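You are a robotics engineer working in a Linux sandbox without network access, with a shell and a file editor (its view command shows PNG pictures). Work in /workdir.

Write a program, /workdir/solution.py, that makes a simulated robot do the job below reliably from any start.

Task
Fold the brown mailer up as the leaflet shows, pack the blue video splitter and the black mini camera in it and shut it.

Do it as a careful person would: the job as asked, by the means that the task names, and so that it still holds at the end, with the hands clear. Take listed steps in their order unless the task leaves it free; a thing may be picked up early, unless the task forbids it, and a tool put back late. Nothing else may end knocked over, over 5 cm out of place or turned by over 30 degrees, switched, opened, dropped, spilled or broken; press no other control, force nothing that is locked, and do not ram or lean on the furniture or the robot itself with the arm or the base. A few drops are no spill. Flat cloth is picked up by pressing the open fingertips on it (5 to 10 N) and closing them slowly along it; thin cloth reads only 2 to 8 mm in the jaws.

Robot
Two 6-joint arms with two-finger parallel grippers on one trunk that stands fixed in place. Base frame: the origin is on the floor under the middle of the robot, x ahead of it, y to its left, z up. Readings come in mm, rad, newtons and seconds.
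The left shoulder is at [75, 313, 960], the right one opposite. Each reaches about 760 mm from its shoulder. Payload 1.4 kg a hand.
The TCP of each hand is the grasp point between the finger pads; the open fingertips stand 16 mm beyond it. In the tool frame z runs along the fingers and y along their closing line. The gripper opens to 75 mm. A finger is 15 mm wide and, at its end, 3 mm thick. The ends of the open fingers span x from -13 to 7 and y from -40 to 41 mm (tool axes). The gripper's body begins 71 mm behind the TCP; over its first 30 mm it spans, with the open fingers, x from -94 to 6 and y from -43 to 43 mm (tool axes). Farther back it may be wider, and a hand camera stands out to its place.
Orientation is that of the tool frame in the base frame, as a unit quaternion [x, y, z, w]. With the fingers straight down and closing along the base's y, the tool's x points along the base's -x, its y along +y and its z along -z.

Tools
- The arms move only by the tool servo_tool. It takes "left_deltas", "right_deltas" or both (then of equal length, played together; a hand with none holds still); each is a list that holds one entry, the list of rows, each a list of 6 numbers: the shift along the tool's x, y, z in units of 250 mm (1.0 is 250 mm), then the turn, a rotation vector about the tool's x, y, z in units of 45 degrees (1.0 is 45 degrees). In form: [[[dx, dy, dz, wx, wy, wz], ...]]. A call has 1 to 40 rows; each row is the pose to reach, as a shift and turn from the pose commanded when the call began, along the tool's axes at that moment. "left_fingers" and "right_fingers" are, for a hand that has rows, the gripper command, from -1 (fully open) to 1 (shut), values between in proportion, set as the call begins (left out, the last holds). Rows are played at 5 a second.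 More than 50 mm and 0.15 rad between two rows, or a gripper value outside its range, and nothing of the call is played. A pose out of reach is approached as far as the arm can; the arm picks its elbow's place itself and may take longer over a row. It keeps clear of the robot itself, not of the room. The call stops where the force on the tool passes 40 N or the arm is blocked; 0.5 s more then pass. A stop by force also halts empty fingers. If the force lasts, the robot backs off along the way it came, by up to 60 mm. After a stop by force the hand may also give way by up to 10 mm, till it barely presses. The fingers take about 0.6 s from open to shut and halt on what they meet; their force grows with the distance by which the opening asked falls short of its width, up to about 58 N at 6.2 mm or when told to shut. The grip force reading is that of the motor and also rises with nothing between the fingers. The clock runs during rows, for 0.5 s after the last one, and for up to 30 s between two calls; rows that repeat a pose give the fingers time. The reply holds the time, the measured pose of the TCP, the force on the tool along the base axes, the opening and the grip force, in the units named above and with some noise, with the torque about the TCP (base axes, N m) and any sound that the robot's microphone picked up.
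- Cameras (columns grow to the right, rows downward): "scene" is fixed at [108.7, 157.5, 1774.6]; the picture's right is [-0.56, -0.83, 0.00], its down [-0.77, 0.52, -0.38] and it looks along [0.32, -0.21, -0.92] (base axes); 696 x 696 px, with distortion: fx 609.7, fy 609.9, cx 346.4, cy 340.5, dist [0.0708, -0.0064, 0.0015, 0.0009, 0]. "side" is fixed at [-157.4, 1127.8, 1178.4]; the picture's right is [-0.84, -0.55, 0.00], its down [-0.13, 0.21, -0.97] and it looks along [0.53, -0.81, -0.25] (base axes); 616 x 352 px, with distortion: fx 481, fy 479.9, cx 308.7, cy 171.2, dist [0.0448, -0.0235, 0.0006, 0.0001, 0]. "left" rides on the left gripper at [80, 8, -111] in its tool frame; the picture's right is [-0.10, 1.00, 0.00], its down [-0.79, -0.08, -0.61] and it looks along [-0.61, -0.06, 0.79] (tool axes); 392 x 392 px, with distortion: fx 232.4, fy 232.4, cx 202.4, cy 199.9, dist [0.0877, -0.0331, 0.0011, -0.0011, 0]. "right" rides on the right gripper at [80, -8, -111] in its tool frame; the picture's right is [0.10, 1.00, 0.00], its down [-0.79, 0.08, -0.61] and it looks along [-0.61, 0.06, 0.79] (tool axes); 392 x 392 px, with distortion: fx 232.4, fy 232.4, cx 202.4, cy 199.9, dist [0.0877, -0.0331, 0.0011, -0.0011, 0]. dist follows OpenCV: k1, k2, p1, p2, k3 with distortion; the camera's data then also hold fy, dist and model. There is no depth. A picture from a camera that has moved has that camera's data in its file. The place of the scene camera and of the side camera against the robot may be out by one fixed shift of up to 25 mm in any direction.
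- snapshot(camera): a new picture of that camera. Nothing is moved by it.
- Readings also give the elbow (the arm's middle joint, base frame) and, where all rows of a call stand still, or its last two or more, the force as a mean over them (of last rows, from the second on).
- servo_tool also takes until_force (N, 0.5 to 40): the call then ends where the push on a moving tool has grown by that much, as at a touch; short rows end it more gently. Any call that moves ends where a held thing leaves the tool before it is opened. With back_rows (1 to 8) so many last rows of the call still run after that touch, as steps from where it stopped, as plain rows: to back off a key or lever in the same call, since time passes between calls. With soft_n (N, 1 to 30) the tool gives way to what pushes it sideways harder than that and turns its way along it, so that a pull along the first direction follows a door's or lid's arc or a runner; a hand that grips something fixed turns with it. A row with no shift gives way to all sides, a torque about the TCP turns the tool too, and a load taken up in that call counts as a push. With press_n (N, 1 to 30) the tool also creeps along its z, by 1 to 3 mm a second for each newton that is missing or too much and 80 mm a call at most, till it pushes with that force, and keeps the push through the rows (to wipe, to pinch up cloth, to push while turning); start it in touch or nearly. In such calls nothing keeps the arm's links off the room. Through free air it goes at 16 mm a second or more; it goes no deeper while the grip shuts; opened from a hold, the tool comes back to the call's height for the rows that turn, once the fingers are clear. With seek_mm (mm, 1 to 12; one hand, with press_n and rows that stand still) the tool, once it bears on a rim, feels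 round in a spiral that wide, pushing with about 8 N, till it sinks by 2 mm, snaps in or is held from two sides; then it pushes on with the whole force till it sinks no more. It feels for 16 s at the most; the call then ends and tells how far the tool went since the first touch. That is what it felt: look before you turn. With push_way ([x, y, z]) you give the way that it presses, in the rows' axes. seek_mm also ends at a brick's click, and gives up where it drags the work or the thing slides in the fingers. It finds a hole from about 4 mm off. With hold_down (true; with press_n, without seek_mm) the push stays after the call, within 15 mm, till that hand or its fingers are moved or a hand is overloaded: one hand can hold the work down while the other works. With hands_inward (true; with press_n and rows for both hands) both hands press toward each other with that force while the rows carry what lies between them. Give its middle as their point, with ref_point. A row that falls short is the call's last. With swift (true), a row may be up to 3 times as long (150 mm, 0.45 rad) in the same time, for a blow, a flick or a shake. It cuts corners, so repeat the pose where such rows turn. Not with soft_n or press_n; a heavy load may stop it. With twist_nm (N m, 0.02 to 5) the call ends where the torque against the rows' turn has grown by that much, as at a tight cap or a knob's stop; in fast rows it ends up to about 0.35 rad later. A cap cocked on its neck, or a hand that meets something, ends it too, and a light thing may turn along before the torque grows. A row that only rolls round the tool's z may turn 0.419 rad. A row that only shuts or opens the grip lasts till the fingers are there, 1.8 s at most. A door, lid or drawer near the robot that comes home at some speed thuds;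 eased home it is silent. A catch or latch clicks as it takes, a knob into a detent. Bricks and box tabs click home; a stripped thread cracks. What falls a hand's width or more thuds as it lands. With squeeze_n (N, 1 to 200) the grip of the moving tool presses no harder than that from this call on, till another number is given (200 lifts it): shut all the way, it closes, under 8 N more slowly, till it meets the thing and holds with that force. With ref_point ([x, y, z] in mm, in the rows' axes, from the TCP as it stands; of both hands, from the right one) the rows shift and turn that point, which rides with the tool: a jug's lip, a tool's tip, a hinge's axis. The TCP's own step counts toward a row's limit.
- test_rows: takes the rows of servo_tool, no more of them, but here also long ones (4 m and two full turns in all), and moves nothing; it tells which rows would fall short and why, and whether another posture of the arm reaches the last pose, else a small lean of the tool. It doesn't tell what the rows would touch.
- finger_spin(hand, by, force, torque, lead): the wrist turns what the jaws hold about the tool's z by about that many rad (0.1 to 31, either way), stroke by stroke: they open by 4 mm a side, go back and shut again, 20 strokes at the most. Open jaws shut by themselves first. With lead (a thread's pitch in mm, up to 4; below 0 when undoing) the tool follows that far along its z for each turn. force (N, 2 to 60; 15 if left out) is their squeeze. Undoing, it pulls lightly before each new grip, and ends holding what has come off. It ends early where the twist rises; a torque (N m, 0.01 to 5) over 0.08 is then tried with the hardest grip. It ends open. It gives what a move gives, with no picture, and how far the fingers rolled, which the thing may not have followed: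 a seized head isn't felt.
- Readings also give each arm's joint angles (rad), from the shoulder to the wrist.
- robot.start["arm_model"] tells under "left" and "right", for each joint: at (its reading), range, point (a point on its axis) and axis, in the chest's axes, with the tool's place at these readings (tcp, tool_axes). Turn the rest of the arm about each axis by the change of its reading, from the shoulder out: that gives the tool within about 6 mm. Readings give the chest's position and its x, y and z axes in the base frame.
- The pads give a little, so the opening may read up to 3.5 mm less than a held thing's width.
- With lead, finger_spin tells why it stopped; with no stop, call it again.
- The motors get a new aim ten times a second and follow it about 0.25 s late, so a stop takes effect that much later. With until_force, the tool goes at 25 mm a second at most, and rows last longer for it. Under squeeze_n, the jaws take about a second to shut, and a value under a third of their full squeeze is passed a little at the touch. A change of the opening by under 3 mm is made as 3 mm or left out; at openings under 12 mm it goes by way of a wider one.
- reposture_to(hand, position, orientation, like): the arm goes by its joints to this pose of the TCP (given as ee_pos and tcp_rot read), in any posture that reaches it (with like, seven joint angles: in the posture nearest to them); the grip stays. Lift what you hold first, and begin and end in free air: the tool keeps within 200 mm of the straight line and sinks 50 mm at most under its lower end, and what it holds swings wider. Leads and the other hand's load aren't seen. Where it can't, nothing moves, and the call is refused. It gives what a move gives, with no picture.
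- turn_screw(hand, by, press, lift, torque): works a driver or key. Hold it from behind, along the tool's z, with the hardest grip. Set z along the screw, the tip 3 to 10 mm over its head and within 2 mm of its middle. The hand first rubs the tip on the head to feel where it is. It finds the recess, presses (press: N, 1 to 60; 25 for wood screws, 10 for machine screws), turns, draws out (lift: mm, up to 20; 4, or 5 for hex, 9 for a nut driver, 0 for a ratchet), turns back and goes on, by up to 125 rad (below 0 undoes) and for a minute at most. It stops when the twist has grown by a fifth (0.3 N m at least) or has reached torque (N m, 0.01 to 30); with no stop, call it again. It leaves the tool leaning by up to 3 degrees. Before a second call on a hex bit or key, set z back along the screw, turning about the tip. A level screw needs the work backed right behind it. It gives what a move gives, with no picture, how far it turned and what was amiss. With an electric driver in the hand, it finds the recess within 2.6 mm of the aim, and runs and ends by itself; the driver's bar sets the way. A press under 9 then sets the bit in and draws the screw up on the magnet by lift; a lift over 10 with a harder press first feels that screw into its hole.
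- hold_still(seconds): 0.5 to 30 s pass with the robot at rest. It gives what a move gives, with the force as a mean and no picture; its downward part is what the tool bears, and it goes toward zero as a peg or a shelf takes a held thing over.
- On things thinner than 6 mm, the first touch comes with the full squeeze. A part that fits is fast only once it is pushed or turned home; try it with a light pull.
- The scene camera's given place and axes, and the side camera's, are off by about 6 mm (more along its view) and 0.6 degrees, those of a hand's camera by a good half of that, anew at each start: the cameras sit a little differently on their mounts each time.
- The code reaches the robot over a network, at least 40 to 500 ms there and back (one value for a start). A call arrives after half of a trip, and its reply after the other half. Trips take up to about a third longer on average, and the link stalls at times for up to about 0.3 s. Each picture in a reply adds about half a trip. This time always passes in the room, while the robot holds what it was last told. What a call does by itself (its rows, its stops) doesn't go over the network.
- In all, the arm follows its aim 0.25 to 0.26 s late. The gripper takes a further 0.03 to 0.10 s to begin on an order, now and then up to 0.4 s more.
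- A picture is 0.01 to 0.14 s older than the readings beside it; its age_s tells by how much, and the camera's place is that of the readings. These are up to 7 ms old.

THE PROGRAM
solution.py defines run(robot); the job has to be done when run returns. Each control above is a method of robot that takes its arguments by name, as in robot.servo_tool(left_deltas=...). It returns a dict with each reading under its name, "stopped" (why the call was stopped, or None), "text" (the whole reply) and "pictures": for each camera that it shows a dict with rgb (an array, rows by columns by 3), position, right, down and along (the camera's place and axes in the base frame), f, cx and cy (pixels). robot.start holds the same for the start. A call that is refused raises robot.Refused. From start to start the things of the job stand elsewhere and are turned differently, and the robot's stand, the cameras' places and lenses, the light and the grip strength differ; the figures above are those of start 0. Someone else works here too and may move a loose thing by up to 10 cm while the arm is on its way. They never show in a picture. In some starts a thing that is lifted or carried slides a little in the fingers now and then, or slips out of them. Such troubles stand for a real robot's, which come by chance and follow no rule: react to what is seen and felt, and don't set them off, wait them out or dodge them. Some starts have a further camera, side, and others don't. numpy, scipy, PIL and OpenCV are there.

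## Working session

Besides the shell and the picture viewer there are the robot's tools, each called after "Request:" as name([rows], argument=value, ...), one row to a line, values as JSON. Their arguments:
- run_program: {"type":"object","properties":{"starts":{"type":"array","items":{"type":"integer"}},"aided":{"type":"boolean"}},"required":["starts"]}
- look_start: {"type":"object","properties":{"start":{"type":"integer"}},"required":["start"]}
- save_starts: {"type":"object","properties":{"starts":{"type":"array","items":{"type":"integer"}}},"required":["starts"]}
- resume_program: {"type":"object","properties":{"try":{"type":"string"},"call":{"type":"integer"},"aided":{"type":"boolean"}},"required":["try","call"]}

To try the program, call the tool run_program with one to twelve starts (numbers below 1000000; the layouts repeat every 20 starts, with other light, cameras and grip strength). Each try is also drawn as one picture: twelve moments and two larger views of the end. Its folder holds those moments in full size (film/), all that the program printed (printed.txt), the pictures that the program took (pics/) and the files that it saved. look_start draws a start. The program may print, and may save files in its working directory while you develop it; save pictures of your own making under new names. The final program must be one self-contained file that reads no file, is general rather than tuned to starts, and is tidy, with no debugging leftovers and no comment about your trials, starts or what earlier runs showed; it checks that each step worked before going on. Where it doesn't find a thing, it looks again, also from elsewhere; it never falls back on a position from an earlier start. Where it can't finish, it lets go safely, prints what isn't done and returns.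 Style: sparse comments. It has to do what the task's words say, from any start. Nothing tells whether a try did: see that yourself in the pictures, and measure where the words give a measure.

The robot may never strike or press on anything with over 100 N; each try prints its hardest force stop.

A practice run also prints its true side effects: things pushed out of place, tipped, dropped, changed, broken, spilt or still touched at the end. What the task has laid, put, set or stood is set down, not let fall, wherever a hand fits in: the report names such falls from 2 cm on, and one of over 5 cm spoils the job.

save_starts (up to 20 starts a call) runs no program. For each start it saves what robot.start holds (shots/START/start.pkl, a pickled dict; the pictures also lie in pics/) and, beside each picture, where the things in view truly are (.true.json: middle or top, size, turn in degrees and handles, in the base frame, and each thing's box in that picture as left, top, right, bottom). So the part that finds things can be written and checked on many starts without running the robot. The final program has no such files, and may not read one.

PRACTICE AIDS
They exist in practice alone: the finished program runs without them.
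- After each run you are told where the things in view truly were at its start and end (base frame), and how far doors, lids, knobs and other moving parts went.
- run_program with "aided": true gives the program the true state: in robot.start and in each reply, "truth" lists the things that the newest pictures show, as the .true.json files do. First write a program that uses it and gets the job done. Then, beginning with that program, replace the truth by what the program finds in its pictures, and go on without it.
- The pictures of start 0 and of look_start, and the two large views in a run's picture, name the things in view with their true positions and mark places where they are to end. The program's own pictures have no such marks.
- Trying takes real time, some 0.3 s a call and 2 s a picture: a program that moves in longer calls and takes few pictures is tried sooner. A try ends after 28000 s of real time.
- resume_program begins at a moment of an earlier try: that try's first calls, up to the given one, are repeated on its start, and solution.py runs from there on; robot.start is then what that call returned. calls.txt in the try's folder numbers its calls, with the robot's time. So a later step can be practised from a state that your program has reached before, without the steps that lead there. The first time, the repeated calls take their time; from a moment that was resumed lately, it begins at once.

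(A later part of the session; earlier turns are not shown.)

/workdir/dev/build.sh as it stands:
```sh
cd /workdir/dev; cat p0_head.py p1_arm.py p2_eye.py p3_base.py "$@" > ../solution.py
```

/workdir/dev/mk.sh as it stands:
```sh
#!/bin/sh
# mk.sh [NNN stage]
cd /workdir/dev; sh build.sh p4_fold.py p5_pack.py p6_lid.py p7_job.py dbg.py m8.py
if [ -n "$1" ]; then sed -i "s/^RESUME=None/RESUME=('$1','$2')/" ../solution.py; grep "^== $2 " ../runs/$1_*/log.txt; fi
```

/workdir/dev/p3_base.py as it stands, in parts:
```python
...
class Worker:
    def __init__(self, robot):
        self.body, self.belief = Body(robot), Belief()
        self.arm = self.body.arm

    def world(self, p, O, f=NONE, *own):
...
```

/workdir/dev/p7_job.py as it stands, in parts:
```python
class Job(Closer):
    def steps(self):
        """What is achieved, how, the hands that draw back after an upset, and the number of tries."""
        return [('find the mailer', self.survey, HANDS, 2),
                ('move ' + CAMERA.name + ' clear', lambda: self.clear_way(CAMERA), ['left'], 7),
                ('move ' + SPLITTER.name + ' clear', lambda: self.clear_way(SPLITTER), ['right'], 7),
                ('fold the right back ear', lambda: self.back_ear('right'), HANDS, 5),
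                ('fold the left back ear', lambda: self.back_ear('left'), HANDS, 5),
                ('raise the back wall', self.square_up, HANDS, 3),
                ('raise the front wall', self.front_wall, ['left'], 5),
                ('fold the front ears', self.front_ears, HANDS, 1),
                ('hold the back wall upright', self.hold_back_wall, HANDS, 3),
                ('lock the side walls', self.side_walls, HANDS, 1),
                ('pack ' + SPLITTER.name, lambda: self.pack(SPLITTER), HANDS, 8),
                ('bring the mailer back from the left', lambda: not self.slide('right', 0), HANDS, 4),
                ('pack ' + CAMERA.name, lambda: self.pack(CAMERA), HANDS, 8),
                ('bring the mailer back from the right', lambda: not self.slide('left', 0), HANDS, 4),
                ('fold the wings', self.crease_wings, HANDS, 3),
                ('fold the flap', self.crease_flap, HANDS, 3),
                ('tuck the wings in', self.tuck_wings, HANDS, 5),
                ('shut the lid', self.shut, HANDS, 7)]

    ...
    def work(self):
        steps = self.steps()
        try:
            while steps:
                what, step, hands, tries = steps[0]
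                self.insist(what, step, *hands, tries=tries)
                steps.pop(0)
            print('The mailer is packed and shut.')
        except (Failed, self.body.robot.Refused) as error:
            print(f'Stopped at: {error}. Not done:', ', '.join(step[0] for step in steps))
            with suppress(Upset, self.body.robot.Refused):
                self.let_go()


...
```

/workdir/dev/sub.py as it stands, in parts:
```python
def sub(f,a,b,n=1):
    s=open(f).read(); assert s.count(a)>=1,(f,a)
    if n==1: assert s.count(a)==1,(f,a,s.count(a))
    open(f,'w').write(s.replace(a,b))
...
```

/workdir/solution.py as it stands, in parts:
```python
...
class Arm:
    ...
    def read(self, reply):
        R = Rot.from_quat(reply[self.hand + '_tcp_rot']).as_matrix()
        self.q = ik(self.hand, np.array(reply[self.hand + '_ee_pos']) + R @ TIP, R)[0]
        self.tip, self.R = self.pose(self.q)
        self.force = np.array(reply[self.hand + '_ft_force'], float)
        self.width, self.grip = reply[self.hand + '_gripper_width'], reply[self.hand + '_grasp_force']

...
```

View /tmp/a.png

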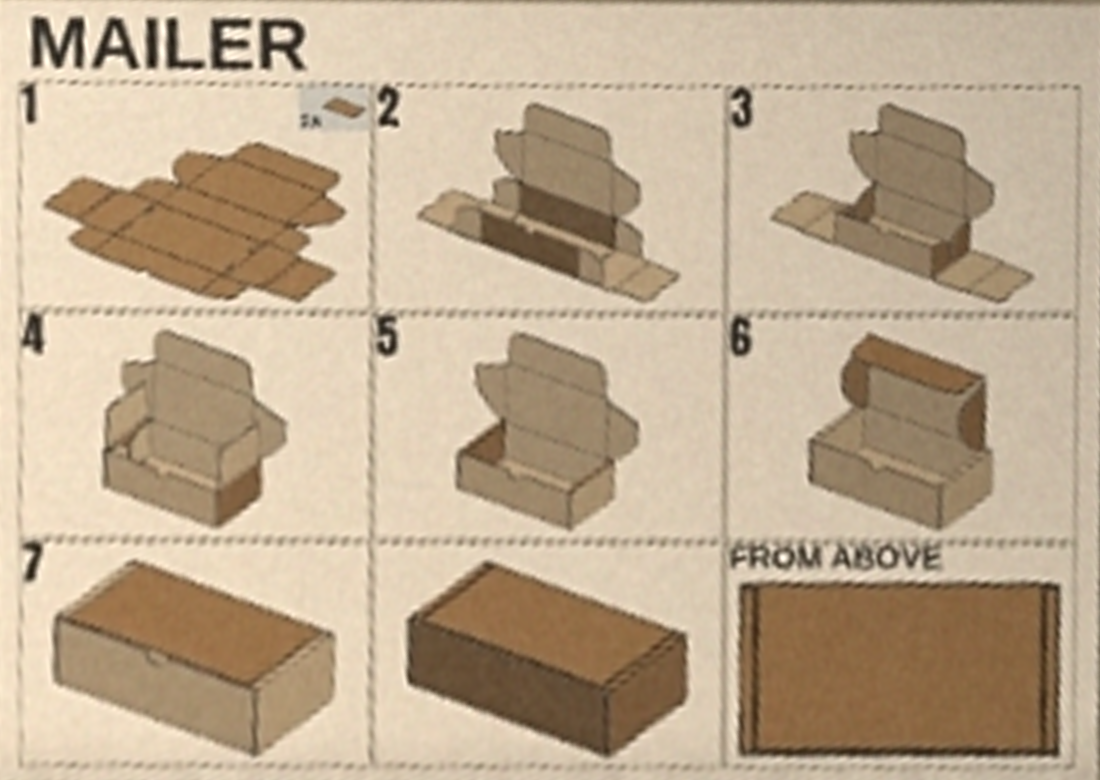

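```bash
cd /workdir/dev && sed -n 1,60p p1_arm.py; sed '/^class Belief/,$d' p2_eye.py; python3 -m pyflakes --version; python3 -m pycodestyle --version
```

```text
# ---------------------------------------------------------------- arms

LOW = vec(-2.583, -1.536, 0.035, -1.536, 0.035, -2.059)
HIGH = vec(3.019, 2.059, 3.054, 1.536, 3.107, 2.059)
STIFF = vec(80, 80, 80, 10, 10, 10) * 1000           # N mm per rad
DEAD = np.radians([.25, .72, .48, .4, .3, .33])      # joint friction, as an angle
WRIST = vec(-44, 0, -166.3)


def fk(hand, q):
    """Fingertip, orientation, joint points and joint axes."""
    s, d = SIGN[hand], np.degrees(q)
    foot = vec(60, 300 * s, 960)
    R = rz(-s * d[0])
    across, shoulder = R[:, 1], foot + R @ (20, 0, 0)
    R = R @ ry(d[1])
    elbow = shoulder + R @ (0, 0, 264)
    R = R @ ry(d[2] - 90)
    knuckle = elbow + R @ (245, 0, 60)
    R = R @ ry(d[3] - 90)
    wrist, fifth = knuckle + R @ (0, 0, -74), s * R[:, 0]
    R = R @ rx(s * (d[4] - 90)) @ rz(s * d[5])
    axes = np.array([(0, 0, -s), across, across, across, fifth, s * R[:, 2]])
    R = R @ DOWN
    return wrist + R @ (TIP - WRIST), R, np.array([foot, shoulder, elbow, knuckle, wrist, wrist]), axes


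def ik(hand, tip, R):
    """Joint angles and how far they stay from their ends (rad)."""
    s = SIGN[hand]
    w = tip + R @ (WRIST - TIP) - (60, 300 * s, 960)
    azimuth = np.arctan2(w[1], w[0])
    M = rz(-np.degrees(azimuth)) @ R @ DOWN
    pitch, yaw, roll = np.arctan2(M[0, 2], M[2, 2]), -np.arcsin(np.clip(M[1, 2], -1, 1)), np.arctan2(M[1, 0], M[1, 1])
    x, z = np.hypot(w[0], w[1]) - 20 + 74 * np.sin(pitch), w[2] + 74 * np.cos(pitch)
    fore = np.hypot(245, 60)
    c = (x * x + z * z - 264 ** 2 - fore ** 2) / (2 * 264 * fore)
    bend = np.arccos(np.clip(c, -1, 1))
    q2 = np.arctan2(x, z) - np.arctan2(fore * np.sin(bend), 264 + fore * np.cos(bend))
    q3 = bend + np.arctan2(60, 245)
    q = vec(-s * azimuth, q2, q3, pitch + np.pi - q2 - q3, np.pi / 2 + s * yaw, s * roll)
    return q, min((q - LOW).min(), (HIGH - q).min(), (1 - c) * 5)


def jacobian(hand, q):
    tip, _, points, axes = fk(hand, q)
    return np.c_[np.cross(axes, tip - points), axes].T


def between(a, b, share):
    return a[0] + (b[0] - a[0]) * share, a[1] @ ex(rv(a[1].T @ b[1]) * share)


class Arm:
    """One arm: turns wanted fingertip poses and pushes into commands for its soft joints."""

    def __init__(self, hand, reply):
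        self.hand, self.offset, self.slack = hand, np.zeros(6), np.zeros(3)
        self.read(reply)
        self.halt()


# ---------------------------------------------------------------- the mailer's shape

U, V, Z = np.eye(3)
CARD = 3.


def blank():
    """Each panel: parent, the way it lies from its crease, and its outline, which begins with that crease."""
    wall = lambda s: [(-105, 59 * s), (105, 59 * s), (105, 127 * s), (-105, 127 * s)]
    corner = [(92, 285), (89.5, 293.5), (84, 300), (75, 303)]
    panels = {'base': (None, V, [(-108.5, -59), (108.5, -59), (108.5, 59), (-108.5, 59)]),
              'front': ('base', -V, wall(-1)), 'back': ('base', V, wall(1)),
              'lid': ('back', V, [(-97, 127), (97, 127), (97, 241.3), (-97, 241.3)]),
              'flap': ('lid', V, [(-92, 241.3), (92, 241.3)] + corner + [(-u, v) for u, v in corner[::-1]])}
    for h, s in (('left', -1), ('right', 1)):
        put = lambda points, t=1: [(u * s, v * t) for u, v in points]
        ear = [(105, 125.5), (105, 62), (155, 62), (159, 66), (159, 110), (133, 124)]
        panels[h + ' front ear'] = ('front', s * U, put(ear, -1))
        panels[h + ' back ear'] = ('back', s * U, put(ear))
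        panels[h + ' wing'] = ('lid', s * U, put([(97, 235), (97, 130), (112, 133), (128, 143), (143, 158.5), (156, 179), (156, 214)]))
        panels[h + ' outer'] = ('base', s * U, put([(108.5, 59.4), (108.5, -59.4), (176.3, -59.4), (176.3, 59.4)]))
        panels[h + ' top'] = (h + ' outer', s * U, put([(176.3, 55), (176.3, -55), (183.1, -55), (183.1, 55)]))
        panels[h + ' inner'] = (h + ' top', s * U, put([(183.1, 55), (183.1, -55), (249.5, -54), (249.5, 54)]))
    return {k: (parent, way, np.array([(u, v, CARD / 2) for u, v in outline])) for k, (parent, way, outline) in panels.items()}


PANELS = blank()
NAMES = list(PANELS)
SLOTS = [np.array([(s * u, t * v, CARD / 2) for u, v in ((99.5, 20), (104, 20), (104, 43), (99.5, 43))])
         for s in (-1, 1) for t in (-1, 1)]


def hinged(folds):
    """Turn and shift of each panel from its place in the flat blank."""
    poses = {}
    for a, (name, (parent, way, outline)) in zip(folds, PANELS.items()):
        R, t = poses[parent] if parent else (np.eye(3), np.zeros(3))
        fold = rx(a * way[1]) if way[1] else ry(-a * way[0])
        poses[name] = R @ fold, t + R @ (outline[0] - fold @ outline[0])
    return np.array([p[0] for p in poses.values()]), np.array([p[1] for p in poses.values()])


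def sides(outline):
    """Start, end and outward normal of each side of a convex outline."""
    a, b = outline, np.roll(outline, -1, 0)
    n = np.cross(b - a, Z) / np.linalg.norm(b - a, axis=1)[:, None]
    return a, b, n * np.sign(((a - outline.mean(0)) * n).sum(1))[:, None]


def inside(outline, points, margin=0.):
    a, _, n = sides(outline)
    return (points @ n.T - (a * n).sum(1)).max(-1) < margin


def marks(gap=5.):
    """Points along all edges: panel, place, outward normal, and the panel that folds there (-1 on a cut edge)."""
    rows = []
    for k, (name, (parent, _, outline)) in enumerate(PANELS.items()):
        for shape, sign in [(outline, 1)] + [(slot, -1) for slot in SLOTS if not parent]:
            for a, b, n in zip(*sides(shape)):
                count = round(np.linalg.norm(b - a) / gap)
                for p in a + (b - a) * (np.arange(count)[:, None] + .5) / max(count, 1):
                    joined = [j for j, other in enumerate(PANELS.values()) if j != k and inside(other[2], p + .5 * n)]
                    if not (name == 'front' and abs(p[0]) < 12 and p[1] < -100):
                        rows.append((k, p, sign * n, max(k, joined[0]) if joined else -1))
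    return [np.array(column) for column in zip(*rows)]


OWNER, PLACE, OUTWARD, CREASE = marks()


# ---------------------------------------------------------------- seeing

class View:
    """A picture and the camera that took it."""

    def __init__(self, picture):
        self.eye = np.array(picture['position'], float)
        self.axes = Rot.from_matrix(np.array([picture[k] for k in ('right', 'down', 'along')]).T).as_matrix()
        self.focal, self.middle = vec(picture['f'], picture.get('fy', picture['f'])), vec(picture['cx'], picture['cy'])
        self.dist = np.array(picture.get('dist', [0] * 5), float)
        self.rgb = cv2.GaussianBlur(picture['rgb'].astype(np.float32), (0, 0), .7)
        self.size = vec(*self.rgb.shape[1::-1])
        self.light = np.log(self.rgb.mean(2) + 8)
        self.warm = np.log((self.rgb[..., 0] + 8) / (self.rgb[..., 2] + 8))
        top = self.rgb.max(2)
        dark = top < (.3 + .25 * np.mean(top > 250)) * np.percentile(top, 92)
        solid = cv2.morphologyEx(dark.astype(np.uint8), cv2.MORPH_OPEN, np.ones((7, 7)))
        self.hidden = cv2.dilate(solid, np.ones((9, 9))).astype(np.float32)
        self.tone = np.percentile(self.warm[self.hidden == 0], 85)

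    def project(self, points, eye=None, axes=None):
        d = (points - (self.eye if eye is None else eye)) @ (self.axes if axes is None else axes)
        depth = np.maximum(d[..., 2], .3 * np.linalg.norm(d, axis=-1))
        x, y = d[..., 0] / depth, d[..., 1] / depth
        k1, k2, p1, p2 = self.dist[:4]
        r = np.minimum(x * x + y * y, 1.8)
        s = 1 + k1 * r + k2 * r * r
        return self.middle + self.focal * np.stack([x * s + 2 * p1 * x * y + p2 * (r + 2 * x * x),
                                                    y * s + p1 * (r + 2 * y * y) + 2 * p2 * x * y], -1)

    def ground(self, pixel, z, eye, axes):
        ray = axes @ np.r_[cv2.undistortPoints(((pixel - self.middle) / self.focal)[None, None], np.eye(3), self.dist).ravel(), 1]
        return eye + ray * (z - eye[2]) / min(ray[2], -.01)

    def sample(self, image, pixels, border=0):
        p = pixels.astype(np.float32)
        return cv2.remap(image, p[..., 0], p[..., 1], cv2.INTER_LINEAR, borderValue=border)

    def table_end(self, eye, axes):
        """The y at which the bright table top ends on the right, or None."""
        x, y = np.meshgrid(np.arange(300, 640, 8.), np.arange(-100, -460, -3.), indexing='ij')
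        pixels = self.project(np.stack([x, y, np.full(x.shape, TABLE)], -1), eye, axes)
        bright = self.sample(self.rgb.mean(2), np.clip(pixels, 0, self.size - 1))
        drop = np.median(bright[:, :-4] - bright[:, 4:], 0) / np.median(bright[:, :10])
        return y[0, 2 + drop.argmax()] if drop.max() > .25 else None

    def fingertip(self, guess):
        x, y = int(guess[0]) - 16, int(guess[1]) - 14
        patch = cv2.resize(self.rgb[y:y + 36, x:x + 33].max(2), None, fx=4, fy=4, interpolation=cv2.INTER_CUBIC)
        mask = (patch < np.percentile(patch, (8, 70)).mean()).astype(np.uint8)
        mask = cv2.morphologyEx(mask, cv2.MORPH_OPEN, cv2.getStructuringElement(cv2.MORPH_ELLIPSE, (13, 13)))
        count, label = cv2.connectedComponents(mask)
        rows, columns = np.nonzero(label == np.bincount(label[-1], minlength=count + 1)[1:].argmax() + 1)
        near = (rows > rows.min(initial=999) + 4) & (rows < rows.min(initial=999) + 16)
        return vec(x + (columns[near].mean() + .5) / 4 - .5, y + rows.min() / 4 - .5) if near.any() else vec(0, 0)

    def edges(self, folds, eye, axes):
        """The marks in sight from eye, in the mailer's frame, and what lies round each."""
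        R, t = hinged(folds)
        face = np.sign(((eye - t) * R[:, :, 2]).sum(1) - CARD / 2)
        flat = PLACE + Z * CARD / 2 * face[OWNER, None]
        points = np.einsum('nij,nj->ni', R[OWNER], flat) + t[OWNER]
        outward = np.einsum('nij,nj->ni', R[OWNER], OUTWARD)
        sight = points - eye
        far = np.linalg.norm(sight, axis=1)
        pixels = self.project(points, eye, axes)
        k = np.flatnonzero((np.abs(np.r_[folds, 90])[CREASE] > 35) & (np.abs((sight * R[OWNER, :, 2]).sum(1)) > .1 * far)
                           & ((pixels > 4) & (pixels < self.size - 5)).all(1))
        covered, backed = np.zeros((2, len(k)), bool)
        rays = np.array([sight[k] + 2.5 * outward[k], sight[k] - 2.5 * outward[k]])
        for j, (_, _, outline) in enumerate(PANELS.values()):
            origin, way = (eye - t[j]) @ R[j], rays @ R[j]
            s = (CARD / 2 - origin[2]) / np.where(np.abs(way[..., 2]) < 1e-6, 1e-6, way[..., 2])
            hit = inside(outline, origin + s[..., None] * way) & (OWNER[k] != j) & (s > 0)
            covered |= hit[1] & (s[1] < 1) | hit[0] & (s[0] < 1 - 8 / far[k])
            backed |= hit[0]
        k, backed = k[~covered], backed[~covered]
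        along = self.project(points[k] + np.cross(R[OWNER[k], :, 2], outward[k]), eye, axes) - pixels[k]
        normal = along[:, ::-1] * (1, -1) / (np.linalg.norm(along, axis=1)[:, None] + 1e-9)
        normal *= np.sign(((self.project(points[k] + outward[k], eye, axes) - pixels[k]) * normal).sum(1))[:, None]
        cut = (CREASE[k] < 0) & ((sight[k] * outward[k]).sum(1) < -.15 * far[k])
        return Edges(k, flat[k], points[k], pixels[k], normal, backed, cut)

    def response(self, edges, span):
        """How much each place along each mark's normal looks like the end of a card face."""
        steps = np.arange(-span - 2, span + 2.1, .5)
        line = edges.pixels[:, None] + steps[:, None] * edges.normal[:, None]
        side = edges.normal[:, None, ::-1] * (1, -1)
        light, warm = (sum(self.sample(image, line + k * side) for k in (-1.2, 0, 1.2)) / 3 for image in (self.light, self.warm))
        dim, pale = light[:, 1:-7] - light[:, 7:-1], warm[:, 1:-7] - warm[:, 7:-1]
        brown = np.clip((np.maximum(warm[:, :-8], warm[:, 1:-7]) - self.tone + .42) / .2, 0, 1)
        value = np.where(edges.cut[:, None], np.maximum(dim, 0) / .5 + pale / .6, np.where(edges.backed[:, None], dim / .25, pale / .3))
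        value = np.maximum(value, -dim / .25 * edges.backed[:, None])
        clear = self.sample(self.hidden, line, 1) < .1
        clear = clear[:, :-8] & clear[:, 8:]
        return steps[4:-4], np.tanh(np.maximum(value, 0)) * brown * clear, clear, brown


Edges = namedtuple('Edges', 'number flat points pixels normal backed cut')
POSE, FOLDS = slice(0, 3), slice(33, 33 + len(NAMES))
ERRORS = {'scene': slice(3, 9), 'left': slice(9, 21), 'right': slice(21, 33)}
SLACK = vec(1.5, 1.5, 1.5, .4, .4, .4)
python3.13: No module named pyflakes
python3.13: No module named pycodestyle
```

```bash
cd /workdir/dev && python3 - <<'EOF'
from sub import *
s=open('p0_head.py').read()
if not s.startswith('"""'):
    open('p0_head.py','w').write('''"""Folds the mailer, packs the video splitter and the mini camera in it and shuts it.

A hinged model of the mailer is fitted to the pictures. Moves are given in its frame (u right, v back, z up)
as a fingertip pose and a push, in mm, degrees and newtons.
"""
'''+s)
sub('p3_base.py','''        self.arm = self.body.arm
''','''        self.arm, self.edge = self.body.arm, 0
''')
sub('p7_job.py',"'bring the mailer back from the left'","'leave the mailer within reach'")
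sub('p7_job.py',"'bring the mailer back from the right'","'leave the mailer within reach'")
sub('p7_job.py',"', '.join(step[0] for step in steps))","', '.join(dict.fromkeys(step[0] for step in steps)))")
EOF
sh mk.sh; python3 dry.py 7 | tail -2; sh build.sh p4_fold.py p5_pack.py p6_lid.py p7_job.py; cd ..; python3 - <<'EOF'
import ast,re,collections
s=open('solution.py').read(); t=ast.parse(s)
words=collections.Counter(re.findall(r'[A-Za-z_]\w*',s))
names=set()
for n in ast.walk(t):
    if isinstance(n,(ast.FunctionDef,ast.ClassDef)): names.add(n.name)
    if isinstance(n,ast.Name) and isinstance(n.ctx,ast.Store): names.add(n.id)
    if isinstance(n,ast.Attribute) and isinstance(n.ctx,ast.Store): names.add(n.attr)
    if isinstance(n,(ast.Import,ast.ImportFrom)): names|={a.asname or a.name for a in n.names}
print('once:',[n for n in names if words[n]<2])
for f in ast.walk(t):
    if isinstance(f,ast.FunctionDef):
        used={n.id for n in ast.walk(f) if isinstance(n,ast.Name) and isinstance(n.ctx,ast.Load)}
        st={n.id for n in ast.walk(f) if isinstance(n,ast.Name) and isinstance(n.ctx,ast.Store)}|{a.arg for a in f.args.args}
        u=st-used-{'_','self'}
        if u: print(f.name,u)
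print(len(s.split('\n')),max(map(len,s.split('\n'))), re.findall(r'\n\n\n\n+',s).__len__(), 'open(' in s, 'truth' in s)
EOF
grep -n "#" solution.py | grep -v "# ----"
```

```text
The mailer is packed and shut.
start 7 time 562 calls 254
once: ['run']
1510 140 1 False False
62:STIFF = vec(80, 80, 80, 10, 10, 10) * 1000           # N mm per rad
63:DEAD = np.radians([.25, .72, .48, .4, .3, .33])      # joint friction, as an angle
252:        if camera in HANDS:      # the links swing on after the motors have stopped
```

```bash
cd /workdir/dev && python3 - <<'EOF'
import re
s=open('p1_arm.py').read().rstrip('\n')+'\n'; open('p1_arm.py','w').write(s)
s=open('p2_eye.py').read().rstrip('\n')+'\n'; open('p2_eye.py','w').write(s)
for f in 'p0_head p1_arm p2_eye p3_base p4_fold p5_pack p6_lid p7_job'.split():
    s=open(f+'.py').read().strip('\n')+'\n'
    open(f+'.py','w').write(s if f=='p0_head' else '\n\n'+s)
EOF
cat > fin.sh <<'EOF'
cd /workdir/dev; sh build.sh p4_fold.py p5_pack.py p6_lid.py p7_job.py
EOF
sh fin.sh; cd ..; python3 -c "
import re;s=open('solution.py').read();print(len(re.findall(r'\n\n\n\n+',s)));compile(s,'s','exec')"; tail -8 solution.py
```

```text
0
        except (Failed, self.body.robot.Refused) as error:
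            print(f'Stopped at: {error}. Not done:', ', '.join(dict.fromkeys(step[0] for step in steps)))
            with suppress(Upset, self.body.robot.Refused):
                self.let_go()


def run(robot):
    Job(robot).work()
```

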